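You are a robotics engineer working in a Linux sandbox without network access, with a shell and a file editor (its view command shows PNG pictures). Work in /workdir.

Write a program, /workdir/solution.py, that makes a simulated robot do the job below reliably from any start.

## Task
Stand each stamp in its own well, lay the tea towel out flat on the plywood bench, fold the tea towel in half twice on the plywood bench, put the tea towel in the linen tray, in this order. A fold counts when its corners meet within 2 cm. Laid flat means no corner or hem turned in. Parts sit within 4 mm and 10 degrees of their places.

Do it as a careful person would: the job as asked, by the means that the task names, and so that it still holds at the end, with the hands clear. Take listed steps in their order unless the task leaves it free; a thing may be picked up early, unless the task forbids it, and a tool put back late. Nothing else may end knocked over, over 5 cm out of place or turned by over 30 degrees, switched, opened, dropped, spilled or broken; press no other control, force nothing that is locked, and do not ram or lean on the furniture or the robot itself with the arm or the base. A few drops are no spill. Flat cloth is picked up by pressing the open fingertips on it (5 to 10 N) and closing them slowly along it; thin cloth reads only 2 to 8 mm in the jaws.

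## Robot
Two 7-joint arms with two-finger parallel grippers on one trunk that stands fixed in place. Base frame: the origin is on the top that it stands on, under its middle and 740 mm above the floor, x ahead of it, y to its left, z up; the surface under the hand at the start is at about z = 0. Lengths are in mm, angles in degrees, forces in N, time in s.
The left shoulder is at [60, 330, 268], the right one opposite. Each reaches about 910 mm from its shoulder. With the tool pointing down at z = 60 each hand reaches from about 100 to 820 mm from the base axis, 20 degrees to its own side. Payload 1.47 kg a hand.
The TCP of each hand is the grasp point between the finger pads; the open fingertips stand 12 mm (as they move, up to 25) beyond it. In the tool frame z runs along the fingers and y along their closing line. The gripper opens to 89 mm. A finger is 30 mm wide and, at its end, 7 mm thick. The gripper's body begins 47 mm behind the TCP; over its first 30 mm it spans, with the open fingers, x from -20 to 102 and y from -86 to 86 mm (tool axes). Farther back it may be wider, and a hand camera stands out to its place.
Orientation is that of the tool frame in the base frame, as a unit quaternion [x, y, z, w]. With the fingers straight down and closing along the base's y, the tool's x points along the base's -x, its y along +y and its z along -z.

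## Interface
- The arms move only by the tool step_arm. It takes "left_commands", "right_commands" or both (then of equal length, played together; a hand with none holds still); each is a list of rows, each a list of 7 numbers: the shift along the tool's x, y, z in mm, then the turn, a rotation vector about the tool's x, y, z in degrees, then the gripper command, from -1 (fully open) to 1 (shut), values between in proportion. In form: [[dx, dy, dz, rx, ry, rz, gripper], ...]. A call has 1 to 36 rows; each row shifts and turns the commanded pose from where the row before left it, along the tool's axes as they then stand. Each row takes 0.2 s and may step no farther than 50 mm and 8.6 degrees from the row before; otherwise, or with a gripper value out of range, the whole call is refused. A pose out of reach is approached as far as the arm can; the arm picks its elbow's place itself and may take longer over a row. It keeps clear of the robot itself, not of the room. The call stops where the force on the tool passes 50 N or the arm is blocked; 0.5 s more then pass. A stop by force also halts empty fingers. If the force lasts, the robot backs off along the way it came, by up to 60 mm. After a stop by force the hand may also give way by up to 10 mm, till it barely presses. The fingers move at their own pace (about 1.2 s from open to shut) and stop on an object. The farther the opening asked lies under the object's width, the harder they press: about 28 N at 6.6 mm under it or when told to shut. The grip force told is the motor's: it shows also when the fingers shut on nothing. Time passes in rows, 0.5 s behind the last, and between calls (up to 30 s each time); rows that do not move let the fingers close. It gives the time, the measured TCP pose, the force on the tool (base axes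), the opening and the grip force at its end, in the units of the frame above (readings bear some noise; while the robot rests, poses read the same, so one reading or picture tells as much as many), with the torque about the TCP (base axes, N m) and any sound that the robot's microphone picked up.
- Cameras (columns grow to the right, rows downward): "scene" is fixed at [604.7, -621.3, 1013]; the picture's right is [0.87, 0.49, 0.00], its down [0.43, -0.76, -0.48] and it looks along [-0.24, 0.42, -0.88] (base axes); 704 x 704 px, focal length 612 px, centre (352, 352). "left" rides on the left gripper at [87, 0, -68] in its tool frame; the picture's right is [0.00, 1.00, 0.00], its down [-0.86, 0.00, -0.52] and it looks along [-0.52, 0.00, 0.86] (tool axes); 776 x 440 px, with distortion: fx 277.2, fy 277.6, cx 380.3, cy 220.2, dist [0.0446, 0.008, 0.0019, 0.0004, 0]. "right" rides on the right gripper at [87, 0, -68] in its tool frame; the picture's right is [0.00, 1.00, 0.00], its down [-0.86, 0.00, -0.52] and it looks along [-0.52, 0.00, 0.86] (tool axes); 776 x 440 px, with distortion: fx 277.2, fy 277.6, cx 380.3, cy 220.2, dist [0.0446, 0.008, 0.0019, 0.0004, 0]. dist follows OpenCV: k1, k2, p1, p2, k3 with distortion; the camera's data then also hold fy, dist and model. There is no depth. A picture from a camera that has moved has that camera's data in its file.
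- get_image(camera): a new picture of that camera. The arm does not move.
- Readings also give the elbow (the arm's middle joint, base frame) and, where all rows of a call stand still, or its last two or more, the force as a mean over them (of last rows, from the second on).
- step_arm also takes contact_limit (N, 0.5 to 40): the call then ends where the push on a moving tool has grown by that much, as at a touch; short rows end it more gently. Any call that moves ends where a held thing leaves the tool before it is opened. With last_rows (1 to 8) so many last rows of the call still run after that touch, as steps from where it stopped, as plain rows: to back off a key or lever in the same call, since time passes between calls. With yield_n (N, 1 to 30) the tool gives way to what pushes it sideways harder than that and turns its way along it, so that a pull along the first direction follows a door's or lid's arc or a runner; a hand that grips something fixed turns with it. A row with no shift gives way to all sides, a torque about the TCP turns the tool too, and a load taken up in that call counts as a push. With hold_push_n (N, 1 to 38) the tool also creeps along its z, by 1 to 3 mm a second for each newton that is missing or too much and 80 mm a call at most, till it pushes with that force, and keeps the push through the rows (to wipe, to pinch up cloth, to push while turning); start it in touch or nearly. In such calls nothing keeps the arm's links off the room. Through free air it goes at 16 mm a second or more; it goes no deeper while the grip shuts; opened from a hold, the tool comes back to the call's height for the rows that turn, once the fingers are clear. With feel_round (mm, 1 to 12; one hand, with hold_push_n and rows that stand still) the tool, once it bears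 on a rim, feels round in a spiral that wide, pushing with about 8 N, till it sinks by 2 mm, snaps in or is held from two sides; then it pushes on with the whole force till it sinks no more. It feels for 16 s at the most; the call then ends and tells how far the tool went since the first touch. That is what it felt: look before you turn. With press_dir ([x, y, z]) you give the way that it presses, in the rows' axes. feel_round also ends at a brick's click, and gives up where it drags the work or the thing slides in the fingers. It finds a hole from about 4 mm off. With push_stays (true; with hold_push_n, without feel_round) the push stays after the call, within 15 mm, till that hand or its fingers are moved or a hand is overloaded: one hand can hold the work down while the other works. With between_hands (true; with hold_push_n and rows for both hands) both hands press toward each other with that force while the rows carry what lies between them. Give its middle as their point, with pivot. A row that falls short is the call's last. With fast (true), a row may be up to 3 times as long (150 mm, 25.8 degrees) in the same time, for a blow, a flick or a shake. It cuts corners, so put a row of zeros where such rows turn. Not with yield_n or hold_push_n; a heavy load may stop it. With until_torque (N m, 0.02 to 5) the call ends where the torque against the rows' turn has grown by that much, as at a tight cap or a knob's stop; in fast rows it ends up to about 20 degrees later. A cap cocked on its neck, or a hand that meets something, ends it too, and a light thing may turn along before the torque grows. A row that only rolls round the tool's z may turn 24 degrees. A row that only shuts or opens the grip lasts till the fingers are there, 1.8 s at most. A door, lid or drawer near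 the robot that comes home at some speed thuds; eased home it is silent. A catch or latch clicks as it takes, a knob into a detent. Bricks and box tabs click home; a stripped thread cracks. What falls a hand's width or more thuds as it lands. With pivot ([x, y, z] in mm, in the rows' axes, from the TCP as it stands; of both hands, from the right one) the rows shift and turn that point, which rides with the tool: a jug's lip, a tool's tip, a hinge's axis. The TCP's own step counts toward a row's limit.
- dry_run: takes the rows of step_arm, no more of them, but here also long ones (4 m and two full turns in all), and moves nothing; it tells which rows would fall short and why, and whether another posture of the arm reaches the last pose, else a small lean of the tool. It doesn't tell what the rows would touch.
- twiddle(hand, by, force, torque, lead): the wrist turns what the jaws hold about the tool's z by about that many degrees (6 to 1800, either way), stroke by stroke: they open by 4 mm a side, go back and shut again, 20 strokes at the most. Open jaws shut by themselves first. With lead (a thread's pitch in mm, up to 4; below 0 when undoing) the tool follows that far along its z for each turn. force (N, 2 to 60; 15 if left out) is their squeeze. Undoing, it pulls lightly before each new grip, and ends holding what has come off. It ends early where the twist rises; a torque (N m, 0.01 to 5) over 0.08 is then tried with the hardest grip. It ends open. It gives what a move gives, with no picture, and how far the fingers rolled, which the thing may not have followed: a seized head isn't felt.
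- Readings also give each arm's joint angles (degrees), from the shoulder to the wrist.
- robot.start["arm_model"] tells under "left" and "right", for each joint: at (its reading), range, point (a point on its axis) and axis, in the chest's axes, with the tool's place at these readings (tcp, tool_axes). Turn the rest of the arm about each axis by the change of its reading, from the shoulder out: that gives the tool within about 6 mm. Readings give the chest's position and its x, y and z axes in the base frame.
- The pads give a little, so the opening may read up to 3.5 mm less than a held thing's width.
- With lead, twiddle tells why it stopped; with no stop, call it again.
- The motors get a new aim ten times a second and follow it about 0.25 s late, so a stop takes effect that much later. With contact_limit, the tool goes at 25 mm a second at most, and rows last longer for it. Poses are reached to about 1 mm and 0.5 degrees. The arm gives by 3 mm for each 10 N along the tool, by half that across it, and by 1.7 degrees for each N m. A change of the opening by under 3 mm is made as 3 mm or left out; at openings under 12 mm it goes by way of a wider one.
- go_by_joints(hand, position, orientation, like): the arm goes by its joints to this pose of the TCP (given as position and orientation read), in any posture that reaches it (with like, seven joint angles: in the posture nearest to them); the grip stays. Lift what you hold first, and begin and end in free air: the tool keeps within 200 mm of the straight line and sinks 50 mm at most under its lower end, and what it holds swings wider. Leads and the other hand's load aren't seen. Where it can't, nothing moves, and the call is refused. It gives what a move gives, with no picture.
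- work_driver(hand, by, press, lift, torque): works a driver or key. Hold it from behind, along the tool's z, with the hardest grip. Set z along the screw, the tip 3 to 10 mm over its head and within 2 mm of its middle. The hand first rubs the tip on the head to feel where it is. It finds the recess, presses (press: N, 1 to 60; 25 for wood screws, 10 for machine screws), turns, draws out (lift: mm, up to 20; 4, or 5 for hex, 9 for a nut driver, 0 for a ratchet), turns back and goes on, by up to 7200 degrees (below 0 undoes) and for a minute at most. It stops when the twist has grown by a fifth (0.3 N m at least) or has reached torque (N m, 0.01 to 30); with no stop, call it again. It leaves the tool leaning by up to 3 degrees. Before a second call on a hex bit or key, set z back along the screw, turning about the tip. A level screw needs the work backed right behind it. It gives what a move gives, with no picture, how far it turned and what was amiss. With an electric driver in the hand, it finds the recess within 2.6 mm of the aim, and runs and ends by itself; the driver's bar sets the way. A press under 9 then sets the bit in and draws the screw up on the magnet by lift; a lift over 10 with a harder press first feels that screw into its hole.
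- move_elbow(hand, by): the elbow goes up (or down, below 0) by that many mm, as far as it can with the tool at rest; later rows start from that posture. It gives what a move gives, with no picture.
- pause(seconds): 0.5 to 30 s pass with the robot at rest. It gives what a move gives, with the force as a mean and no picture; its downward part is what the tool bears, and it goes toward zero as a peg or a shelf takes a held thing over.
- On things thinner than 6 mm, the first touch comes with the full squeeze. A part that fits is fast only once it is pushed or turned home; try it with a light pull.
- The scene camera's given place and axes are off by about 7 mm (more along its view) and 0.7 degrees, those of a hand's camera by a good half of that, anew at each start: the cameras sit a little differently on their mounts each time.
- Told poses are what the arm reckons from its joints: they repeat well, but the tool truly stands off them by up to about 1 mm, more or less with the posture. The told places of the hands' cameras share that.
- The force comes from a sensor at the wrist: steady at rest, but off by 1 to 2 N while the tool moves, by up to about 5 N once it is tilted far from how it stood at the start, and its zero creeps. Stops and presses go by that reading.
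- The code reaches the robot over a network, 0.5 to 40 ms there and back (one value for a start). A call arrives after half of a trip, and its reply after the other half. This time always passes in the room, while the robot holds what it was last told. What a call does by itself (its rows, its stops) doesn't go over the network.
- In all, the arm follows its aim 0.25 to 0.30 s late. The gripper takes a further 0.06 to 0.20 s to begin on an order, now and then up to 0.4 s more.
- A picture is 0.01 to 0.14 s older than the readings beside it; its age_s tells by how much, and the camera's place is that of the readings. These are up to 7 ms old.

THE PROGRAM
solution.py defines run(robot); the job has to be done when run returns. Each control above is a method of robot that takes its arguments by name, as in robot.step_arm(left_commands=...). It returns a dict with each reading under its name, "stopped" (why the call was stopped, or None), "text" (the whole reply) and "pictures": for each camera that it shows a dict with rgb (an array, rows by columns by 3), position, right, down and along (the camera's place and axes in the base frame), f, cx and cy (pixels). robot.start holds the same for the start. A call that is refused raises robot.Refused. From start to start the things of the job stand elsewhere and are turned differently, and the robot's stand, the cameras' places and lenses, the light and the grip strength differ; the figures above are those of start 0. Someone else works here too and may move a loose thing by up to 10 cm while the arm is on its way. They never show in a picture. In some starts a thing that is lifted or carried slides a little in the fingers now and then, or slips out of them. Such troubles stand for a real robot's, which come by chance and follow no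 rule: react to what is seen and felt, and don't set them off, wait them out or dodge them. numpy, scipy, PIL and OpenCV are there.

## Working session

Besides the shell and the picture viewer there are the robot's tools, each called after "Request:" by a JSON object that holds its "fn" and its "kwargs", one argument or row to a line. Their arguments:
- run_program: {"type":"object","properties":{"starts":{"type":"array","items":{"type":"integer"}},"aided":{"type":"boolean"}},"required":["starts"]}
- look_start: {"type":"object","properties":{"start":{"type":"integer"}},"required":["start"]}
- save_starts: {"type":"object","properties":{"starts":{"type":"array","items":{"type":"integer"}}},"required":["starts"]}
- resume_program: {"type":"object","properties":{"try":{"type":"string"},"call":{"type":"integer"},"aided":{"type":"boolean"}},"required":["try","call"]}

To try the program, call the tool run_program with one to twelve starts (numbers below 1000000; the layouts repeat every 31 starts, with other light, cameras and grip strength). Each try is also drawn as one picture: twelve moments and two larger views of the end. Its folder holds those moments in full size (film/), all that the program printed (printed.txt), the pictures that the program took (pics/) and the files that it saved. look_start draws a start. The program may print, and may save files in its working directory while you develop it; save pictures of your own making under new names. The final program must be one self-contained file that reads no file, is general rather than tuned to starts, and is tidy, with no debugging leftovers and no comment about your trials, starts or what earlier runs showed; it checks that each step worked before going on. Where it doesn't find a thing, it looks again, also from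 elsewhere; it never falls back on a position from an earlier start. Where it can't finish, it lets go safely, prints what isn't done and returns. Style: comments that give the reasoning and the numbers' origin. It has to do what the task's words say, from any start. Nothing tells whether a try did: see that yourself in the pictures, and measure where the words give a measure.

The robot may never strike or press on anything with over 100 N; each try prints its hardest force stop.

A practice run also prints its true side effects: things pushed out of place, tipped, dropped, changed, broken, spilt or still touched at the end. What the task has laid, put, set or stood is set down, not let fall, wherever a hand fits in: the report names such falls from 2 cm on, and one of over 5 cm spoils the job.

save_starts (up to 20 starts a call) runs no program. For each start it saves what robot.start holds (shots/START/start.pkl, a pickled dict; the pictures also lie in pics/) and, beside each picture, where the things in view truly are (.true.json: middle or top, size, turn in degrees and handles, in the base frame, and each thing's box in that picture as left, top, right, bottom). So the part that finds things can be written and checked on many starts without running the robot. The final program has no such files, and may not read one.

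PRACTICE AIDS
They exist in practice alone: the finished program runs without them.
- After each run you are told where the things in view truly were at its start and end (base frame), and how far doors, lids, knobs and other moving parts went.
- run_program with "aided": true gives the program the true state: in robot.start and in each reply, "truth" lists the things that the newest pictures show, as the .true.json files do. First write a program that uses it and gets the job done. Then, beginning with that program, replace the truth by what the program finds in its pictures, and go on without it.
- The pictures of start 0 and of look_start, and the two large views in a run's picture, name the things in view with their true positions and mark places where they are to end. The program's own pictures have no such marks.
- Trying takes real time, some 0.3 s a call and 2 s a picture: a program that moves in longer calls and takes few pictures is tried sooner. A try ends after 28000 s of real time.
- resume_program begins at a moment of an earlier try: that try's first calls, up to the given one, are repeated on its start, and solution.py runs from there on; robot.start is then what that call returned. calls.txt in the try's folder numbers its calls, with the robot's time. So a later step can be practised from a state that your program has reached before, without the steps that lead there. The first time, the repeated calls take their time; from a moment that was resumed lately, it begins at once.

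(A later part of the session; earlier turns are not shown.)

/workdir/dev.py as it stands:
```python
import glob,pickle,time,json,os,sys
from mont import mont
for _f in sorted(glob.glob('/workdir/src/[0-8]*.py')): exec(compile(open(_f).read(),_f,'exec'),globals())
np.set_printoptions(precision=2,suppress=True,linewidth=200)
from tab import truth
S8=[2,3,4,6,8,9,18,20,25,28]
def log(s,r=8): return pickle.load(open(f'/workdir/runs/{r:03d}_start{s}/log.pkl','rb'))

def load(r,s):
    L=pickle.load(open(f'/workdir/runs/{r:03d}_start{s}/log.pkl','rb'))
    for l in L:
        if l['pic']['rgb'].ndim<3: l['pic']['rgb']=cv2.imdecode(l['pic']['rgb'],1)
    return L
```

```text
EXP over [[34,64,-22],[18,-240,-7],[-404,69,1],[-420,-239,1]] 1.0
EXP flat ('face', 80, 130, 20) 3 [[-12,63,1],[-32,-244,1],[-454,68,1],[-470,-238,1]] 1.0
EXP down stopped in row 8 (left hand): the force  [array([676.9,  47.4, -15.5]), array([ 676.6, -249.7,  -14.8])]
EXP d 15 a [2,0] low [[-18,48,1],[-6,-260,1]] moved [[-1,0],[10,0]]
EXP F1 [-20,48,1] [16,-4,1] [-1,-7,1] [24,-308,0] 
EXP F1b [-338,19,1] [7,15,0] [5,-2,1] [303,-64,0] 
EXP F2 [-284,-17,1] [2,22,0] [-7,-4,1] [1,6,7] 22
EXP F2b [-66,-7,1] [22,-1,1] [-4,8,0] [6,-1,6] 22
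EXP T [-70,-388,5] [0,1,21] [0,10,-4] [-2,1,12] 21

start 31: the program ran to its end; ended at 518 s after 240 calls; force stops 0; side effects: none; picture: runs/028_start31/film.png
truly, at the start (base frame, mm): round stamp middle [555.0, 492.0, 13.0], turned -3.0 degrees; square stamp middle [431.0, 268.0, 35.0], turned 16.0 degrees; triangle stamp middle [526.0, 335.0, 35.0], turned 90.0 degrees; hexagon stamp middle [458.0, 161.0, 26.0], turned 83.0 degrees; oblong stamp middle [484.0, 322.0, 35.0], turned 167.0 degrees; oval stamp middle [491.0, 250.0, 35.0], turned -142.0 degrees; diamond stamp middle [548.0, 260.0, 35.0], turned 2.0 degrees; pentagon stamp middle [474.0, 450.0, 26.0], turned -82.0 degrees; tea towel middle [419.0, -66.0, 10.0], its own corners [[573.0, -75.0, 1.0], [534.0, 15.0, 29.0], [273.0, -15.0, 1.0], [298.0, -122.0, 1.0]], 41% lying open; plywood bench top [186.0, -40.0, 0.0], turned 90.0 degrees; linen tray top [386.0, -426.0, 4.0], turned 111.0 degrees; stamp board middle [406.0, 305.0, 5.0], turned 90.0 degrees; stamp holder middle [336.0, 305.0, 18.0], turned 90.0 degrees
truly, at the end (base frame, mm): round stamp middle [555.0, 492.0, 13.0], turned -3.0 degrees; square stamp middle [431.0, 268.0, 35.0], turned 16.0 degrees; triangle stamp middle [526.0, 335.0, 35.0], turned 90.0 degrees; hexagon stamp middle [458.0, 161.0, 26.0], turned 83.0 degrees; oblong stamp middle [484.0, 322.0, 35.0], turned 167.0 degrees; oval stamp middle [491.0, 250.0, 35.0], turned -142.0 degrees; diamond stamp middle [548.0, 260.0, 35.0], turned 2.0 degrees; pentagon stamp middle [474.0, 450.0, 26.0], turned -82.0 degrees; tea towel middle [377.0, -408.0, 9.0], its own corners [[454.0, -313.0, 11.0], [458.0, -310.0, 5.0], [484.0, -336.0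, 5.0], [451.0, -327.0, 5.0]], 27% lying open; plywood bench top [186.0, -40.0, 0.0], turned 90.0 degrees; linen tray top [386.0, -426.0, 4.0], turned 111.0 degrees; stamp holder middle [336.0, 305.0, 18.0], turned 90.0 degrees; stamp board middle [406.0, 305.0, 5.0], turned 90.0 degrees; linen tray middle [386.0, -426.0, 13.0], turned 111.0 degrees
truly, parts that move: brown carton left bottom flap turns from 90 (shut) to 0 (open) degrees: 0 at the start, 0 to 0 on the way, 0 at the end; brown carton back bottom flap turns from 90 (shut) to 0 (open) degrees: 0 at the start, 0 to 0 on the way, 0 at the end; brown carton right bottom flap turns from 90 (shut) to 0 (open) degrees: -0 at the start, -0 to -0 on the way, -0 at the end; brown carton front bottom flap turns from 90 (shut) to 0 (open) degrees: 0 at the start, 0 to 0 on the way, 0 at the end; brown carton back wall turns from 90 (shut) to 0 (open) degrees: 178 at the start, 178 to 178 on the way, 178 at the end; brown carton left wall turns from 90 (shut) to 0 (open) degrees: 2 at the start, 2 to 2 on the way, 2 at the end
EXP dirty 1
EXP over [[20,80,7],[29,-223,-9],[-350,93,16],[-340,-202,26]] 0.93
EXP over [[33,105,-30],[32,-202,-26],[-402,84,1],[-404,-221,8]] 0.95
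EXP flat ('face', 90, 130, 20) 2 [[-16,122,1],[-2,-185,1],[-452,81,1],[-438,-230,7]] 1.0
EXP d 17 a [2,0] low [[-18,91,6],[2,-216,1]] moved [[0,1],[5,0]]
EXP F1 [-18,92,6] [32,-3,-12] [5,-1,1] [25,-308,-6] 
EXP F1b [-352,47,5] [6,33,-4] [1,4,1] [306,-8,-4] 
EXP F2 [-258,18,2] [4,34,-1] [-6,1,-7] [-16,8,6] 36
EXP F2b [-68,16,2] [34,-4,-1] [2,7,-8] [8,15,7] 35
EXP T [-154,-327,5] [33,-9,0] [4,3,-6] [3,14,6] 38

start 32: the program ran to its end; ended at 532 s after 240 calls; force stops 0; side effects: none; picture: runs/028_start32/film.png
truly, at the start (base frame, mm): round stamp middle [518.0, 496.0, 26.0], turned 115.0 degrees; square stamp middle [490.0, 279.0, 35.0], turned 107.0 degrees; triangle stamp middle [576.0, 385.0, 35.0], turned 90.0 degrees; hexagon stamp middle [581.0, 265.0, 35.0], turned 90.0 degrees; oblong stamp middle [505.0, 363.0, 35.0], turned 14.0 degrees; oval stamp middle [557.0, 205.0, 26.0], turned -67.0 degrees; diamond stamp middle [581.0, 325.0, 35.0], turned 90.0 degrees; pentagon stamp middle [483.0, 435.0, 35.0], turned -127.0 degrees; tea towel middle [384.0, 16.0, 12.0], its own corners [[527.0, 66.0, 1.0], [458.0, 139.0, 35.0], [224.0, 19.0, 1.0], [292.0, -79.0, 1.0]], 40% lying open; plywood bench top [236.0, 10.0, 0.0], turned 90.0 degrees; linen tray top [459.0, -359.0, 4.0], turned 115.0 degrees; stamp holder middle [386.0, 355.0, 18.0], turned 90.0 degrees; stamp board middle [456.0, 355.0, 5.0], turned 90.0 degrees; linen tray middle [459.0, -359.0, 13.0], turned 115.0 degrees
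truly, at the end (base frame, mm): round stamp middle [518.0, 496.0, 26.0], turned 115.0 degrees; square stamp middle [490.0, 279.0, 35.0], turned 107.0 degrees; triangle stamp middle [576.0, 385.0, 35.0], turned 90.0 degrees; hexagon stamp middle [581.0, 265.0, 35.0], turned 90.0 degrees; oblong stamp middle [505.0, 363.0, 35.0], turned 14.0 degrees; oval stamp middle [557.0, 205.0, 26.0], turned -67.0 degrees; diamond stamp middle [581.0, 325.0, 35.0], turned 90.0 degrees; pentagon stamp middle [483.0, 435.0, 35.0], turned -127.0 degrees; tea towel middle [448.0, -341.0, 11.0], its own corners [[506.0, -230.0, 5.0], [500.0, -236.0, 7.0], [514.0, -230.0, 5.0], [502.0, -236.0, 11.0]], 26% lying open; plywood bench top [236.0, 10.0, 0.0], turned 90.0 degrees; linen tray top [459.0, -359.0, 4.0], turned 115.0 degrees; stamp holder middle [386.0, 355.0, 18.0], turned 90.0 degrees; stamp board middle [456.0, 355.0, 5.0], turned 90.0 degrees; linen tray middle [459.0, -359.0, 13.0], turned 115.0 degrees
truly, parts that move: brown carton back bottom flap turns from 90 (shut) to 0 (open) degrees: 0 at the start, 0 to 0 on the way, 0 at the end; brown carton right bottom flap turns from 90 (shut) to 0 (open) degrees: -0 at the start, -0 to -0 on the way, -0 at the end; brown carton left bottom flap turns from 90 (shut) to 0 (open) degrees: 0 at the start, 0 to 0 on the way, 0 at the end; brown carton back wall turns from 90 (shut) to 0 (open) degrees: 178 at the start, 178 to 178 on the way, 178 at the end; brown carton left wall turns from 90 (shut) to 0 (open) degrees: 2 at the start, 2 to 2 on the way, 2 at the end; brown carton front bottom flap turns from 90 (shut) to 0 (open) degrees: 0 at the start, 0 to 0 on the way, 0 at the end
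EXP dirty 1
EXP over [[22,160,-3],[16,-148,-2],[-330,130,4],[-352,-172,17]] 0.91
EXP over [[26,130,-9],[37,-177,-30],[-415,133,2],[-399,-179,3]] 0.98
EXP flat ('face', 80, 130, 20) 2 [[-31,145,1],[-2,-162,1],[-470,130,2],[-442,-182,3]] 1.0
EXP d -16 a [2,5] low [[-9,164,1],[-14,-145,1]] moved [[15,1],[-1,-2]]
EXP F1 [6,165,1] [-6,-4,3] [1,0,2] [-21,-312,0] 
EXP F1b [-352,111,1] [3,-8,2] [-2,5,1] [309,-32,0] 
EXP F2 [-272,106,1] [4,-7,2] [0,14,-5] [2,-4,5] 17
EXP F2b [-44,70,1] [-7,-5,2] [14,1,-5] [-4,-4,5] 17
EXP T [-148,-230,5] [-6,-6,2] [12,6,-6] [-4,-6,6] 15

start 36: the program ran to its end; ended at 457 s after 207 calls; force stops 0; side effects: none; picture: runs/028_start36/film.png
truly, at the start (base frame, mm): round stamp middle [561.0, 356.0, 35.0], turned 11.0 degrees; square stamp middle [461.0, 275.0, 35.0], turned 90.0 degrees; triangle stamp middle [439.0, 337.0, 35.0], turned -145.0 degrees; hexagon stamp middle [531.0, 215.0, 35.0], turned 90.0 degrees; oblong stamp middle [443.0, 382.0, 35.0], turned -92.0 degrees; oval stamp middle [483.0, 209.0, 35.0], turned -147.0 degrees; diamond stamp middle [531.0, 275.0, 35.0], turned 90.0 degrees; pentagon stamp middle [413.0, 486.0, 11.0], turned 14.0 degrees; tea towel middle [413.0, -81.0, 12.0], its own corners [[562.0, -60.0, 1.0], [517.0, 16.0, 30.0], [260.0, -38.0, 1.0], [300.0, -143.0, 1.0]], 42% lying open; plywood bench top [186.0, -40.0, 0.0], turned 90.0 degrees; linen tray top [386.0, -414.0, 4.0], turned 78.0 degrees; stamp holder middle [336.0, 305.0, 18.0], turned 90.0 degrees; stamp board middle [406.0, 305.0, 5.0], turned 90.0 degrees
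truly, at the end (base frame, mm): round stamp middle [561.0, 356.0, 35.0], turned 11.0 degrees; square stamp middle [461.0, 275.0, 35.0], turned 90.0 degrees; triangle stamp middle [439.0, 337.0, 35.0], turned -145.0 degrees; hexagon stamp middle [531.0, 215.0, 35.0], turned 90.0 degrees; oblong stamp middle [443.0, 382.0, 35.0], turned -92.0 degrees; oval stamp middle [483.0, 209.0, 35.0], turned -147.0 degrees; diamond stamp middle [531.0, 275.0, 35.0], turned 90.0 degrees; pentagon stamp middle [413.0, 486.0, 11.0], turned 14.0 degrees; tea towel middle [388.0, -414.0, 12.0], its own corners [[475.0, -530.0, 5.0], [391.0, -457.0, 25.0], [466.0, -495.0, 5.0], [476.0, -497.0, 5.0]], 27% lying open; plywood bench top [186.0, -40.0, 0.0], turned 90.0 degrees; linen tray top [386.0, -414.0, 4.0], turned 78.0 degrees; stamp holder middle [336.0, 305.0, 18.0], turned 90.0 degrees; stamp board middle [406.0, 305.0, 5.0], turned 90.0 degrees; linen tray middle [386.0, -414.0, 13.0], turned 78.0 degrees
truly, parts that move: brown carton left bottom flap turns from 90 (shut) to 0 (open) degrees: 0 at the start, 0 to 0 on the way, 0 at the end; brown carton back bottom flap turns from 90 (shut) to 0 (open) degrees: 0 at the start, 0 to 0 on the way, 0 at the end; brown carton right bottom flap turns from 90 (shut) to 0 (open) degrees: -0 at the start, -0 to -0 on the way, -0 at the end; brown carton front bottom flap turns from 90 (shut) to 0 (open) degrees: 0 at the start, 0 to 0 on the way, 0 at the end; brown carton left wall turns from 90 (shut) to 0 (open) degrees: 2 at the start, 2 to 2 on the way, 2 at the end; brown carton back wall turns from 90 (shut) to 0 (open) degrees: 178 at the start, 178 to 178 on the way, 178 at the end
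EXP tug
EXP dirty 1
EXP over [[29,117,-4],[21,-189,-5],[-410,94,1],[-408,-212,1]] 0.99
EXP flat ('face', 90, 130, 20) 1 [[-24,137,5],[-8,-169,1],[-457,90,1],[-439,-218,1]] 1.0
EXP d 17 a [4,0] low [[-19,96,1],[-8,-210,1]] moved [[1,1],[3,-1]]
EXP F1 [-18,97,1] [22,0,0] [7,0,1] [13,-308,0] 
EXP F1b [-44,-134,1] [1,-25,0] [-1,-6,1] [-307,-30,0] 
EXP F2 [-278,-126,13] [23,-30,20] [-2,-6,1] [13,-15,-12] 42
EXP F2b [-60,-138,8] [36,10,-4] [6,-2,2] [15,14,-7] 37
EXP T [-212,-457,25] [84,-73,-20] [10,-2,0] [75,-38,-20] 113

start 49: the program ran to its end; ended at 440 s after 198 calls; force stops 0; side effects: none; picture: runs/028_start49/film.png
truly, at the start (base frame, mm): round stamp middle [497.0, 478.0, 35.0], turned -24.0 degrees; square stamp middle [417.0, 257.0, 35.0], turned -81.0 degrees; triangle stamp middle [476.0, 385.0, 35.0], turned 90.0 degrees; hexagon stamp middle [497.0, 199.0, 26.0], turned 132.0 degrees; oblong stamp middle [406.0, 374.0, 35.0], turned 170.0 degrees; oval stamp middle [397.0, 210.0, 26.0], turned 91.0 degrees; diamond stamp middle [476.0, 287.0, 35.0], turned -119.0 degrees; pentagon stamp middle [409.0, 447.0, 35.0], turned 90.0 degrees; tea towel middle [305.0, -7.0, 13.0], its own corners [[455.0, -4.0, 1.0], [418.0, 79.0, 29.0], [155.0, 42.0, 1.0], [188.0, -67.0, 1.0]], 40% lying open; linen tray top [315.0, -377.0, 4.0], turned 101.0 degrees; stamp board middle [356.0, 355.0, 5.0], turned 90.0 degrees; stamp holder middle [286.0, 355.0, 18.0], turned 90.0 degrees
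truly, at the end (base frame, mm): round stamp middle [497.0, 478.0, 35.0], turned -24.0 degrees; square stamp middle [417.0, 257.0, 35.0], turned -81.0 degrees; triangle stamp middle [476.0, 385.0, 35.0], turned 90.0 degrees; hexagon stamp middle [497.0, 199.0, 26.0], turned 132.0 degrees; oblong stamp middle [406.0, 374.0, 35.0], turned 170.0 degrees; oval stamp middle [397.0, 210.0, 26.0], turned 91.0 degrees; diamond stamp middle [476.0, 287.0, 35.0], turned -119.0 degrees; pentagon stamp middle [409.0, 447.0, 35.0], turned 90.0 degrees; tea towel middle [410.0, -42.0, 5.0], its own corners [[512.0, -116.0, 1.0], [502.0, -112.0, 3.0], [518.0, -125.0, 4.0], [506.0, -119.0, 6.0]], 27% lying open; plywood bench top [136.0, 10.0, 0.0], turned 90.0 degrees; linen tray top [315.0, -377.0, 4.0], turned 101.0 degrees; linen tray middle [315.0, -377.0, 13.0], turned 101.0 degrees; stamp board middle [356.0, 355.0, 5.0], turned 90.0 degrees; stamp holder middle [286.0, 355.0, 18.0], turned 90.0 degrees
truly, parts that move: brown carton back bottom flap turns from 90 (shut) to 0 (open) degrees: 0 at the start, 0 to 0 on the way, 0 at the end; brown carton right bottom flap turns from 90 (shut) to 0 (open) degrees: -0 at the start, -0 to -0 on the way, -0 at the end; brown carton left bottom flap turns from 90 (shut) to 0 (open) degrees: 0 at the start, 0 to 0 on the way, 0 at the end; brown carton front bottom flap turns from 90 (shut) to 0 (open) degrees: 0 at the start, 0 to 0 on the way, 0 at the end; brown carton back wall turns from 90 (shut) to 0 (open) degrees: 178 at the start, 178 to 178 on the way, 178 at the end; brown carton left wall turns from 90 (shut) to 0 (open) degrees: 2 at the start, 2 to 2 on the way, 2 at the end
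EXP dirty 1
EXP over [[14,103,2],[21,-203,-11],[-364,117,17],[-356,-183,30]] 0.93
EXP over [[30,132,-26],[26,-175,-11],[-404,124,1],[-414,-187,7]] 0.98
EXP flat ('face', 80, 130, 20) 2 [[-12,132,1],[-20,-178,1],[-452,123,1],[-458,-187,8]] 1.0
EXP d 14 a [4,0] low [[-14,102,2],[-8,-207,1]] moved [[-2,1],[19,0]]
EXP F1 [-16,103,2] [6,-1,-1] [-9,4,4] [26,-310,-2] 
EXP F1b [-42,-125,2] [-2,-12,-1] [3,10,3] [-309,-31,-1] 
EXP F2 [-272,-160,6] [-3,-13,-2] [3,10,2] [5,-6,-5] 20
EXP trouble T the left arm fell short

start 57: the program ran to its end; ended at 520 s after 235 calls; force stops 0; side effects: none; picture: runs/028_start57/film.png
truly, at the start (base frame, mm): round stamp middle [558.0, 509.0, 13.0], turned 35.0 degrees; square stamp middle [424.0, 255.0, 35.0], turned -14.0 degrees; triangle stamp middle [552.0, 355.0, 35.0], turned 91.0 degrees; hexagon stamp middle [531.0, 215.0, 35.0], turned 90.0 degrees; oblong stamp middle [431.0, 322.0, 35.0], turned 4.0 degrees; oval stamp middle [451.0, 208.0, 35.0], turned 92.0 degrees; diamond stamp middle [544.0, 151.0, 26.0], turned -143.0 degrees; pentagon stamp middle [452.0, 379.0, 35.0], turned -146.0 degrees; tea towel middle [377.0, -91.0, 10.0], its own corners [[528.0, -85.0, 1.0], [484.0, -12.0, 29.0], [226.0, -45.0, 1.0], [260.0, -155.0, 1.0]], 42% lying open; plywood bench top [186.0, -40.0, 0.0], turned 90.0 degrees; linen tray top [357.0, -434.0, 4.0], turned 97.0 degrees; stamp holder middle [336.0, 305.0, 18.0], turned 90.0 degrees; stamp board middle [406.0, 305.0, 5.0], turned 90.0 degrees
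truly, at the end (base frame, mm): round stamp middle [558.0, 509.0, 13.0], turned 35.0 degrees; square stamp middle [424.0, 255.0, 35.0], turned -14.0 degrees; triangle stamp middle [552.0, 355.0, 35.0], turned 91.0 degrees; hexagon stamp middle [531.0, 215.0, 35.0], turned 90.0 degrees; oblong stamp middle [431.0, 322.0, 35.0], turned 4.0 degrees; oval stamp middle [451.0, 208.0, 35.0], turned 92.0 degrees; diamond stamp middle [544.0, 151.0, 26.0], turned -143.0 degrees; pentagon stamp middle [452.0, 379.0, 35.0], turned -146.0 degrees; tea towel middle [334.0, -425.0, 13.0], its own corners [[458.0, -494.0, 12.0], [466.0, -491.0, 7.0], [469.0, -478.0, 5.0], [219.0, -377.0, 32.0]], 30% lying open; plywood bench top [186.0, -40.0, 0.0], turned 90.0 degrees; linen tray top [357.0, -434.0, 4.0], turned 97.0 degrees; stamp holder middle [336.0, 305.0, 18.0], turned 90.0 degrees; stamp board middle [406.0, 305.0, 5.0], turned 90.0 degrees; linen tray middle [357.0, -434.0, 13.0], turned 97.0 degrees
truly, parts that move: brown carton back bottom flap turns from 90 (shut) to 0 (open) degrees: 0 at the start, 0 to 0 on the way, 0 at the end; brown carton right bottom flap turns from 90 (shut) to 0 (open) degrees: -0 at the start, -0 to -0 on the way, -0 at the end; brown carton left bottom flap turns from 90 (shut) to 0 (open) degrees: 0 at the start, 0 to 0 on the way, 0 at the end; brown carton left wall turns from 90 (shut) to 0 (open) degrees: 2 at the start, 2 to 2 on the way, 2 at the end; brown carton back wall turns from 90 (shut) to 0 (open) degrees: 178 at the start, 178 to 178 on the way, 178 at the end; brown carton front bottom flap turns from 90 (shut) to 0 (open) degrees: 0 at the start, 0 to 0 on the way, 0 at the end
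EXP dirty 1
EXP over [[31,105,-14],[27,-202,-11],[-321,75,3],[-364,-222,34]] 0.92
EXP over [[26,79,-8],[35,-230,-28],[-412,83,3],[-401,-228,1]] 0.98
EXP flat ('face', 90, 130, 20) 2 [[-25,79,1],[-13,-231,1],[-465,82,3],[-453,-227,1]] 1.0
EXP d -14 a [0,5] low [[-3,94,2],[-18,-213,1]] moved [[4,2],[2,0]]
EXP F1 [1,96,1] [4,0,1] [26,2,-2] [-17,-309,0] 
EXP F1b [-46,-162,1] [1,-4,1] [4,-28,0] [-306,-9,0] 
EXP F2 [-270,-171,3] [-1,-5,-2] [3,-29,0] [10,15,-2] 29
EXP F2b [-39,-147,3] [5,-2,-2] [28,3,0] [-14,10,-2] 28
EXP T [-145,-494,12] [8,3,-5] [250,-101,-27] [-239,117,20]
```

```bash
cd /workdir && cat vs.py vf.py x2/base.py && ls runs/028_start0 runs/028_start0/pics | head -120 && cat runs/028_start0/printed.txt | head -80
```

```text
# vs.py RUN starts [tag]: all top views of a tag
from dev import *
r=int(sys.argv[1]);ims=[];tag=sys.argv[3] if len(sys.argv)>3 else 'S';G=Grid([60,-330],[700,230],1.8)
for s in sys.argv[2].split(','):
    for l in load(r,int(s)):
        if l.get('tag')==tag and l['cam']!='scene':
            v=View(l['pic'],l.get('mount',np.zeros(6)));im=np.ascontiguousarray(np.uint8(G.draw(v,v.rgb,2.))[::-1,::-1,::-1]);cv2.putText(im,s,(3,14),0,.5,(255,0,0));ims.append(im)
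mont(ims,6,'v/a.jpg')
# vf.py RUN starts ncols fromTag tag+cam... : whole pictures
from dev import *
r=int(sys.argv[1]);n=int(sys.argv[3]);tags=sys.argv[4:];ims=[]
for s in sys.argv[2].split(','):
    L=load(r,int(s));i=[k for k,l in enumerate(L) if l.get('tag')==tags[0]];i=i[-1] if tags[0] in('S','F1','F2') else i[0]
    for t in tags[1:]:
        for l in L[i:]:
            if l.get('tag') and l['tag']+l['cam'][0]==t:
                im=l['pic']['rgb'][...,::-1]
                im=im[130:500,200:700] if l['cam']=='scene' else im[:,90:686]
                im=cv2.resize(np.ascontiguousarray(im),(1800//n,1330//n),interpolation=cv2.INTER_AREA)
                cv2.putText(im,s+' '+l['tag'],(3,14),0,.5,(255,0,0));ims.append(im);break
        else: ims.append(np.zeros((1330//n,1800//n,3),np.uint8))
mont(ims,n,'v/a.jpg')
def e_take(self,points,outward,yaws,w,thick,tail=-4):
    self.press({h:tip_pose(h,at_height(points[h]-outward*(tail+w/2),0.0),yaws[h],w,np.degrees(thick/w)*outward,level=True) for h in points})
    self.arms.grip({hand:0.0 for hand in points},hold_push_n=7)
    note("EXP grip",X['name'],[self.arms.width(h) for h in points])
    self.check_hold(1.0)
def e_ridges(self,points,yaws,w=45,f=7):
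    self.press({h:tip_pose(h,at_height(points[h],0.0),yaws[h],w,level=True) for h in points})
    self.arms.grip({hand:0.0 for hand in points},hold_push_n=f)
    note("EXP grip",X['name'],[self.arms.width(h) for h in points])
    self.check_hold(1.0)
def both(A,tag,hands):
    for h in hands: picture(A,h);tw(tag,mount=A.mount[h])
def e_let_go(self,outward):
    w,sweep,z=X['rel'];hands=list(self.yaws)
    note("EXP laid",[self.arms.width(h) for h in hands],[np.int32(self.arms.tip(h)).tolist() for h in hands])
    both(self.arms,"laid",hands[:X.get('pics',1)])
    self.arms.step({h:[changed(self.arms.pose(h),opening=w*k/3) for k in (1,2,3,3,3)] for h in hands});paths={}
    for hand in hands:
        p=self.arms.pose(hand);aside=p+[*sweep*outward,z,0,0,0,0]
        paths[hand]=[p+[*sweep*outward*.2,z,0,0,0,0],aside,changed(aside,up=30)]
    self.arms.move(paths,10.0);both(self.arms,"open",hands[:X.get('pics',1)]);self.yaws={}
def check_hold(self,least):
    snap(self.arms,"pinched",list(self.yaws)[-1])
    if min(self.arms.width(h) for h in self.yaws)<least: raise Trouble("no hold")
def setup(name,**k):
    global CORNER_INSET
    X.update(dict(rel=(26,22,0),pics=1),name=name);X.update(k);CORNER_INSET=X.get('inset',17)
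def corners4(seen): return (np.array([seen.box_corner(a,l) for l in (1,-1)]) for a in (1,-1))
def own(): return np.array(TRUTH['tea towel']['own_corners'])
def ext(w): return 12+(TIP-11.5)*np.sqrt(max(1-(w/WIDE)**2,0))
def lever(A,h,o):
    F=A.force(h);M=np.array(A.now[h+'_torque'])*1000;tip=tool_axes(A.pose(h))[:,2]*ext(A.width(h))
    M=M-np.cross(tip,F);return round(float(-M@np.cross([0,0,1],[*o,0])/F[2]),1),round(F[2],1),round(float(F[:2]@o),1)
def rolled(p0,o,w,turn,up):
    axes=tool_axes(p0);side=-np.sign(axes[:2,1]@o);anchor=p0[:3]+axes@[0,side*p0[6]/2,ext(p0[6])]+[0,0,up]
    axes=spin(np.cross([0,0,1],[*o,0])*turn)@axes
    return pose_of(anchor-axes@[0,side*w/2,ext(w)],axes,p0[3],w)
def push(self,edges,o,yaws,w,over,tilt,again=False,rock=False,f=7,h=3.3):
    C,A=self.cloth,self.arms;H=list(edges)
    hh=h;lift=lambda v:over*ramp(w-v,6,20)
    phi=lambda v:np.degrees(np.arcsin((hh+lift(v))/(max(v,9)+7)))
    grips={h:tip_pose(h,at_height(edges[h]-o*(w/2-5),2.0),yaws[h],w,tilt[i]+phi(w)*o,level=True) for i,h in enumerate(H)}
    if again:
        A.go({h:[changed(g,up=30)] for h,g in grips.items()});A.move({h:[changed(g,up=0)] for h,g in grips.items()},6.0,contact_limit=5);C.yaws=dict(yaws)
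    else: C.press(grips)
    A.step({h:[A.pose(h)]*4 for h in H},hold_push_n=f)
    note("EXP level",[lever(A,h,o) for h in H],[A.pose(h)[3:6]-grips[h][3:6] for h in H])
    if rock:
        for t in (-1,.5,1,.5,-1):
            A.step({h:[rolled(A.pose(h),o,w,t,0)]*4 for h in H},hold_push_n=f);note("EXP rock",t,[lever(A,h,o) for h in H],A.pose(H[0])[2:6])
    ws=np.linspace(w,12,int((w-12)/3.2)+1);n=(len(ws)+1)//3
    for part in (ws[:n+1],ws[n:2*n+1],[*ws[2*n:],8.0]):
        v0=part[0];paths={h:[changed(rolled(changed(A.pose(h),opening=v0),o,v,phi(v)-phi(v0),lift(v)-lift(v0)),opening=v*(v>10)) for v in part[1:] for _ in (0,1)] for h in H}
        e=A.step({h:p+p[-1:] for h,p in paths.items()},hold_push_n=f);note("EXP shut",[A.width(h) for h in H],[lever(A,h,o) for h in H],e or '')
    A.grip({h:0.0 for h in H});note("EXP grip",X['name'],[A.width(h) for h in H],(w,over));both(A,"pinched",[LEFT])
def corner_pair(side):
    c=own();i=np.argsort(-side*c[:,1])[:2];return i,c[i]
def lower_finger(anchor,o,lean,w,yaw):
    axes=spin(np.cross([0,0,1],[*o,0])*lean)@tool_axes(pose([0,0,0],yaw,0));side=np.sign(axes[:2,1]@o)
    return pose_of(anchor-axes@[0,side*w/2,ext(w)],axes,yaw,w)
Cloth.take_ridges=e_ridges;Cloth.let_go=e_let_go;Cloth.check_hold=check_hold
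runs/028_start0:
calls.txt
film
film.png
log.pkl
notes.txt
pics
printed.txt
solution.py

runs/028_start0/pics:
000_left.json
000_left.png
000_right.json
000_right.png
000_scene.json
000_scene.png
004_left.json
004_left.png
007_left.json
007_left.png
009_left.json
009_left.png
012_left.json
012_left.png
014_left.json
014_left.png
018_right.json
018_right.png
024_left.json
024_left.png
034_right.json
034_right.png
043_left.json
043_left.png
047_left.json
047_left.png
052_left.json
052_left.png
063_scene.json
063_scene.png
067_left.json
067_left.png
071_right.json
071_right.png
075_left.json
075_left.png
079_left.json
079_left.png
083_scene.json
083_scene.png
099_left.json
099_left.png
108_scene.json
108_scene.png
112_left.json
112_left.png
117_right.json
117_right.png
122_left.json
122_left.png
126_left.json
126_left.png
129_scene.json
129_scene.png
142_left.json
142_left.png
151_scene.json
151_scene.png
154_left.json
154_left.png
158_right.json
158_right.png
163_left.json
163_left.png
165_left.json
165_left.png
166_right.json
166_right.png
168_left.json
168_left.png
170_left.json
170_left.png
171_right.json
171_right.png
174_left.json
174_left.png
175_right.json
175_right.png
179_scene.json
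179_scene.png
190_left.json
190_left.png
197_scene.json
197_scene.png
202_left.json
202_left.png
206_right.json
206_right.png
209_left.json
209_left.png
210_right.json
210_right.png
212_left.json
212_left.png
213_right.json
213_right.png
217_scene.json
217_scene.png
232_left.json
232_left.png
239_scene.json
239_scene.png
246_left.json
246_left.png
250_right.json
250_right.png
260_left.json
260_left.png
261_right.json
EXP dirty 1
EXP over [[4,84,10],[16,-220,-2],[-348,106,11],[-344,-196,16]] 0.91
EXP over [[27,113,-16],[27,-194,-13],[-409,84,1],[-409,-216,5]] 0.97
EXP flat ('face', 80, 130, 20) 2 [[-13,113,1],[-14,-197,1],[-452,87,1],[-452,-217,4]] 1.0
EXP d 17 a [3,1] low [[-13,80,8],[-4,-224,5]] moved [[2,0],[10,-1]]
EXP F1 [-11,80,8] [27,-1,-16] [0,-2,2] [17,-305,-7] 
EXP F1b [-348,51,7] [3,27,-6] [1,0,2] [304,-11,-6] 
EXP F2 [-252,26,3] [2,28,-2] [-4,-1,-6] [-9,5,9] 28
EXP F2b [-60,23,3] [28,-1,-2] [-1,4,-6] [5,8,8] 28
EXP T [-190,-351,5] [45,26,0] [-27,-60,4] [-9,-13,0] 127
```

```bash
cd /workdir && cat src/05_debug.py src/10_geom.py src/50_arms.py
```

```text
import pickle, time  #DBG
np.set_printoptions(precision=1, suppress=True, linewidth=200)  #DBG
LOG, NOTES, TRUTH = [], [], {}  #DBG
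def note(*a): NOTES.append(" ".join(map(str, a)))  #DBG
def say(*a): note(*a); print(*a)  #DBG
def remember(**k): LOG[-1].update(k)  #DBG
def picture(arms, c): arms.robot.get_image(camera=c)  #DBG
def trace(arms, hands): note("     t", arms.now["time"], "#%d" % arms.robot.calls, *["%s%s w%s F%s E%s" % (h[0], np.round(arms.pose(h)[:6], 1).tolist(), arms.width(h), arms.force(h).tolist(), np.int32(arms.now[h + "_elbow"]).tolist()) for h in hands], arms.now["stopped"] or "")  #DBG
def compare(s):  #DBG
    t = TRUTH.get(NAMES[s.k] + " stamp")  #DBG
    if t: note("  truth", NAMES[s.k], s.point([-5.25 * (s.k == 2), 0, 26]) - t["centre"], t["tilt"], round(s.tilt), round(nearest(bearing(s.axes[:, 0]) - t["yaw"] - [0, 0, 30, 30, 90, 90, 90, -18][s.k], 0, SYMMETRY[s.k]), 1))  #DBG
class Spy:  #DBG
    def __init__(self, r): self.r, self.start, self.Refused, self.calls, self.last = r, r.start, r.Refused, 0, r.start  #DBG
    def __getattr__(self, name):  #DBG
        def call(**k):  #DBG
            self.calls += 1  #DBG
            out = getattr(self.r, name)(**k)  #DBG
            if name == "get_image":  #DBG
                T = {t["name"]: t for t in out.get("truth") or []}  #DBG
                TRUTH.update(T)  #DBG
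                pic = dict(out["pictures"][k["camera"]])  #DBG
                pic["rgb"] = cv2.imencode(".png", np.ascontiguousarray(pic["rgb"]), [cv2.IMWRITE_PNG_COMPRESSION, 1])[1]  #DBG
                LOG.append(dict(cam=k["camera"], pic=pic, truth=T, call=self.calls, now={a: b for a, b in self.last.items() if a not in ("pictures", "truth", "arm_model")}))  #DBG
                note("     pic", len(LOG) - 1, k["camera"])  #DBG
            elif name != "dry_run": self.last = out  #DBG
            return out  #DBG
        return call  #DBG
    def save(self):  #DBG
        pickle.dump(LOG, open("log.pkl", "wb")); open("notes.txt", "w").write("\n".join(NOTES) + "\n")  #DBG
X = dict(bite=[0, 17, 20, 0, 28], scoop=[0, 4.5, 7, 0, 12], sweep=18, carry="spine", flips=0)  #DBG
def tw(tag, **k):  #DBG
    t = TRUTH.get("tea towel"); remember(tag=tag, **k); note("  TRUTH", tag, t and (t["lies_open"], t["top_z"], np.int32(t["own_corners"]).tolist()))  #DBG
def snap(arms, tag, cam): picture(arms, cam); tw(tag)  #DBG
def gaps():  #DBG
    t = TRUTH.get("tea towel")  #DBG
    if t: c = np.array(t["own_corners"]); return [int(np.linalg.norm(c[i] - c[j])) for i, j in ((0, 1), (2, 3), (0, 3), (1, 2), (0, 2), (1, 3))]  #DBG


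# ---------------------------------------------------------------- geometry

def unit(v):
    v = np.asarray(v, float)
    return v / np.maximum(np.linalg.norm(v, axis=-1, keepdims=True), 1e-9)


def heading(deg):
    return np.array([np.cos(np.radians(deg)), np.sin(np.radians(deg))])


def bearing(v):
    return float(np.degrees(np.arctan2(v[1], v[0])))


def nearest(angle, to, period=360.0):
    """The angle, shifted by whole periods, that lies nearest to another."""
    return to + (angle - to + period / 2) % period - period / 2


def turned(points, deg):
    c, s = heading(deg)
    return np.asarray(points, float) @ np.array([[c, s], [-s, c]])


def at_height(points, z):
    points = np.asarray(points, float)
    return np.concatenate([points, np.broadcast_to(z, points.shape[:-1])[..., None]], -1)


def spin(vector):
    """Rotation matrix of a rotation vector in degrees."""
    return cv2.Rodrigues(np.radians(np.asarray(vector, float)))[0]


def ring(count, rx, ry, first=0.0):
    a = np.radians(first + np.arange(count) * 360.0 / count)
    return np.stack([rx * np.cos(a), ry * np.sin(a)], -1)


def rectangle(length, width):
    return np.array([[1, 1], [-1, 1], [-1, -1], [1, -1]]) * [length / 2, width / 2]


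def grown(polygon, by):
    """A convex, counter-clockwise polygon with every side moved outward."""
    side = unit(np.roll(polygon, -1, 0) - polygon)
    after = np.stack([side[:, 1], -side[:, 0]], -1)
    before = np.roll(after, 1, 0)
    return polygon + by * (after + before) / (1 + (after * before).sum(1, keepdims=True))


def along_edges(starts, ends, step):
    """Points about a step apart on straight edges: points, directions, edge numbers."""
    counts = np.maximum(1, np.round(np.linalg.norm(ends - starts, axis=1) / step)).astype(int)
    edge = np.repeat(np.arange(len(counts)), counts)
    share = (np.arange(len(edge)) - (np.cumsum(counts) - counts)[edge] + 0.5) / counts[edge]
    span = (ends - starts)[edge]
    return starts[edge] + share[:, None] * span, unit(span), edge


def outline(polygon, step):
    return along_edges(polygon, np.roll(polygon, -1, 0), step)[:2]


def box_distance(points, box):
    """Distance from points to a box (middle, yaw, size) seen from above; below 0 inside it."""
    middle, yaw, size = box
    over = np.abs(turned(np.asarray(points)[..., :2] - middle, -yaw)) - np.asarray(size) / 2
    return np.linalg.norm(np.maximum(over, 0), axis=-1) + np.minimum(over.max(-1), 0)


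def within(points, polygon, margin=0.0):
    """Which points lie in a convex, counter-clockwise polygon that has grown by `margin`."""
    side = unit(np.roll(polygon, -1, 0) - polygon)
    offset = points[..., None, :] - polygon
    return (offset[..., 0] * side[:, 1] - offset[..., 1] * side[:, 0]).max(-1) < margin


def hull_of(points):
    """Numbers of the points that form their convex hull, counter-clockwise."""
    return cv2.convexHull(np.float32(points), returnPoints=False).ravel()


def crossing(origins, directions):
    """The point nearest to several rays."""
    flat = [np.eye(3) - np.outer(d, d) for d in directions]
    return np.linalg.lstsq(np.concatenate(flat), np.concatenate([f @ o for f, o in zip(flat, origins)]),
                           rcond=None)[0]


def solve(residuals, start, rounds=3):
    """Gauss-Newton on a few parameters that are all of the order of mm and degrees."""
    x = np.array(start, float)
    for _ in range(rounds):
        r = residuals(x)
        jacobian = np.stack([(residuals(x + 0.01 * e) - r) / 0.01 for e in np.eye(len(x))], 1)
        x -= np.linalg.solve(jacobian.T @ jacobian + 1e-4 * np.eye(len(x)), jacobian.T @ r)
    return x


# ---------------------------------------------------------------- the arms

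LEFT, RIGHT = "left", "right"
SHOULDER = {LEFT: np.array([60.0, 330.0]), RIGHT: np.array([60.0, -330.0])}
SHOULDER_HEIGHT = 268.0
WRIST, WRIST_OFFSET = 247.0, 76.0  # the wrist's bend lies that far behind the TCP and beside the tool's axis
DOWN = np.diag([-1.0, 1.0, -1.0])  # the tool's axes with the fingers straight down, at yaw 0
WIDE = 89.0                        # the gripper's full opening
TIP = 24.5                         # from the TCP to the ends of nearly shut fingers
CAMERA = np.array([87.0, 0.0, -68.0])  # the hand camera in the tool's axes


class Trouble(Exception):
    """A step didn't go as planned. The caller looks again and tries anew."""


def pose(point, yaw, opening, pitch=0.0, roll=0.0):
    """A hand's pose as seven numbers that can be interpolated. The camera looks along the yaw's
    heading from behind the fingers; a pitch above 0 leans the hand over with the camera on top."""
    return np.array([*point, yaw, pitch, roll, opening], float)


def tool_axes(p):
    return Rotation.from_euler("ZYX", p[3:6], degrees=True).as_matrix() @ DOWN


def pose_of(position, axes, about_yaw, opening):
    yaw, pitch, roll = Rotation.from_matrix(axes @ DOWN).as_euler("ZYX", degrees=True)
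    return pose(position, nearest(yaw, about_yaw), opening, pitch, roll)


def changed(p, z=None, opening=None, up=0.0, back=0.0):
    """A pose at another height or opening, raised, or drawn back along the fingers."""
    p = p.copy()
    p[:3] += np.array([0, 0, up]) - back * tool_axes(p)[:, 2]
    p[2] = p[2] if z is None else z
    p[6] = p[6] if opening is None else opening
    return p


def easy_yaw(hand, point):
    """The yaw at which the wrist is in the middle of its 175 degrees to either side."""
    return bearing(np.asarray(point)[:2] - SHOULDER[hand]) - 180


def tip_pose(hand, tip, yaw, opening, lean=(0.0, 0.0), level=False):
    """The pose with the fingertips at a point. The hand's top leans by `lean` (degrees toward x and y), and
    by as much more as the arm needs: upper arm and forearm make 649 mm, the elbow folds no tighter than
    to 245 mm, and with a high wrist nearer than 300 mm it would stick out behind, at the wall.
    With `level` the hand only leans so that both fingertips stay equally high."""
    away = tip[:2] - SHOULDER[hand]
    toward = heading(yaw) if level else unit(away) if np.linalg.norm(away) > 450 else heading(0)
    for more in sorted(range(-40, 41), key=abs):
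        axes = spin(np.cross([0, 0, 1], [*lean + more * toward, 0])) @ tool_axes(pose([0, 0, 0], yaw, 0))
        wrist = tip - (TIP + WRIST) * axes[:, 2] - [*SHOULDER[hand], SHOULDER_HEIGHT]
        along = wrist @ axes[:, 2]
        stretch = np.hypot(np.sqrt(wrist @ wrist - along ** 2) - WRIST_OFFSET, along)
        if np.hypot(*wrist[:2]) > 245 + 55 * ramp(wrist[2], 0, 180) and stretch < 635:
            break
    return pose_of(tip - TIP * axes[:, 2] + [0, 0, 15 * abs(axes[2, 0])], axes, yaw, opening)


class Arms:
    """Both arms, moved by poses. step_arm counts from the pose last commanded, and its readings
    scatter by 0.3 mm, so that pose is kept here and only drawn a little toward each reading."""

    def __init__(self, robot):
        self.robot, self.now = robot, robot.start
        self.mount = {hand: np.zeros(6) for hand in SHOULDER}
        self.poses = {hand: self.reading(hand, self.width(hand)) for hand in SHOULDER}

    def width(self, hand):
        return self.now[hand + "_gripper_width"]

    def force(self, hand):
        return np.array(self.now[hand + "_force"], float)

    def pose(self, hand):
        return self.poses[hand].copy()

    def tip(self, hand):
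        return changed(self.pose(hand), back=-TIP)[:3]

    def reading(self, hand, opening):
        """The measured pose, with the yaw counted on through full turns as the wrist has it."""
        position = self.now[hand + "_position"]
        wrist = self.now[hand + "_joint angles"][6] * (1 if hand == LEFT else -1)
        axes = Rotation.from_quat(self.now[hand + "_orientation"]).as_matrix()
        return pose_of(position, axes, easy_yaw(hand, position) + wrist, opening)

    def step(self, paths, **options):
        """One call of step_arm. Returns None on arrival, or else why it ended early."""
        self.now = self.robot.step_arm(
            **{hand + "_commands": self.rows(hand, path) for hand, path in paths.items()}, **options)
        ended, pressing = self.now["stopped"], "hold_push_n" in options
        for hand, path in paths.items():
            off = self.reading(hand, path[-1][6]) - path[-1]
            off[3] = off[3] if abs(off[3]) < 270 else nearest(off[3], 0)
            if not (ended or pressing) and (np.linalg.norm(off[:3]) > 8 or np.abs(off[3:6]).max() > 5):
                ended = "the %s arm fell short" % hand
            self.poses[hand] = path[-1] + off * (1.0 if ended or pressing else 0.25)
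        trace(self, paths)  #DBG
        return ended

    def rows(self, hand, poses):
        here = self.pose(hand)
        position, axes, rows = here[:3], tool_axes(here), []
        for p in poses:
            shift = (p[:3] - position) @ axes
            turn = Rotation.from_matrix(axes.T @ tool_axes(p)).as_rotvec(degrees=True)
            shift *= 49.5 / max(49.5, np.linalg.norm(shift))
            turn *= 8.55 / max(8.55, np.linalg.norm(turn))
            rows.append(np.round([*shift, *turn, np.clip(1 - 2 * p[6] / WIDE, -1, 1)], 4).tolist())
            position, axes = position + axes @ shift, axes @ spin(turn)
        return rows

    def move(self, paths, step=45.0, **options):
        """Take one hand or both through lists of poses, at up to `step` mm a row.
        Returns None on arrival, or else why the move ended early."""
        count = len(next(iter(paths.values())))
        points = np.array([[self.pose(hand), *path] for hand, path in paths.items()])
        poses = []
        for i in range(count):
            change = points[:, i + 1] - points[:, i]
            rows = int(np.ceil(max(1, np.linalg.norm(change[:, :3], axis=1).max() / step,
                                   np.abs(change[:, 3:6]).sum(1).max() / 8.4)))
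            poses += [points[:, i] + change * (row + 1) / rows for row in range(rows)]
        for first in range(0, len(poses), 35):
            part = np.array(poses[first:first + 35])
            if not options:
                part = np.concatenate([part, part[-1:]])  # a row of rest lets the late arm catch up
            ended = self.step({hand: part[:, i] for i, hand in enumerate(paths)}, **options)
            if ended and not self.now["stopped"]:  # an arm that only lagged gets there with a second call
                note("     short", self.now["text"][:200].replace("\n", " "))  #DBG
                here = np.array([self.pose(hand) for hand in paths])
                part = part[np.abs(part - here)[..., :6].sum((1, 2)).argmin():]
                ended = self.step({hand: part[:, i] for i, hand in enumerate(paths)}, **options)
            if ended:
                return ended
        return None

    def raise_elbow(self, hand):
        """As the wrist turns, the elbow drifts sideways, toward the walls. At its highest it is back in line."""
        here = self.pose(hand)
        reach = (here[:3] - WRIST * tool_axes(here)[:, 2])[:2] - SHOULDER[hand]
        aside = turned(self.now[hand + "_elbow"][:2] - SHOULDER[hand], -bearing(reach))[1]
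        if abs(aside) > 50:
            before = self.now[hand + "_elbow"]  #DBG
            self.now = self.robot.move_elbow(hand=hand, by=150)
            note("     elbow", hand, int(aside), before, self.now[hand + "_elbow"], self.reading(hand, here[6]) - here, self.now["time"])  #DBG

    def go(self, paths, step=45.0):
        """A move through free air, which has to arrive."""
        for hand, path in paths.items():
            if np.abs(np.array(path) - self.pose(hand))[:, :4].max() > 90:
                self.raise_elbow(hand)
        stopped = self.move(paths, step)
        if stopped:
            raise Trouble(stopped)

    def grip(self, openings, **options):
        """Move only the fingers; such a row lasts till they are there."""
        self.step({hand: [changed(self.pose(hand), opening=opening)] for hand, opening in openings.items()},
                  **options)

    def travel(self, hand, aim, height):
        """Up to a height that clears everything, across, and down to a pose."""
        here = self.pose(hand)
        self.go({hand: [changed(here, z=max(here[2], height)), changed(aim, z=max(aim[2], height)), aim]})

    def look(self, hand):
        """A picture of the hand's camera, in which the places of its own fingers are known."""
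        view = View(self.robot.get_image(camera=hand)["pictures"][hand], self.mount[hand])
        here, half = self.pose(hand), self.width(hand) / 2
        tip = 12 + (TIP - 11.5) * np.sqrt(max(1 - (2 * half / WIDE) ** 2, 0))  # they swing on an arc
        for side in (-1, 1):
            finger = [[x, side * y, z] for x in (-15, 15) for y, z in
                      ((half, tip), (half + 9, tip), (half, -30), (half + 30, -30))]
            view.cover(here[:3] + finger @ tool_axes(here).T)
        return view
```

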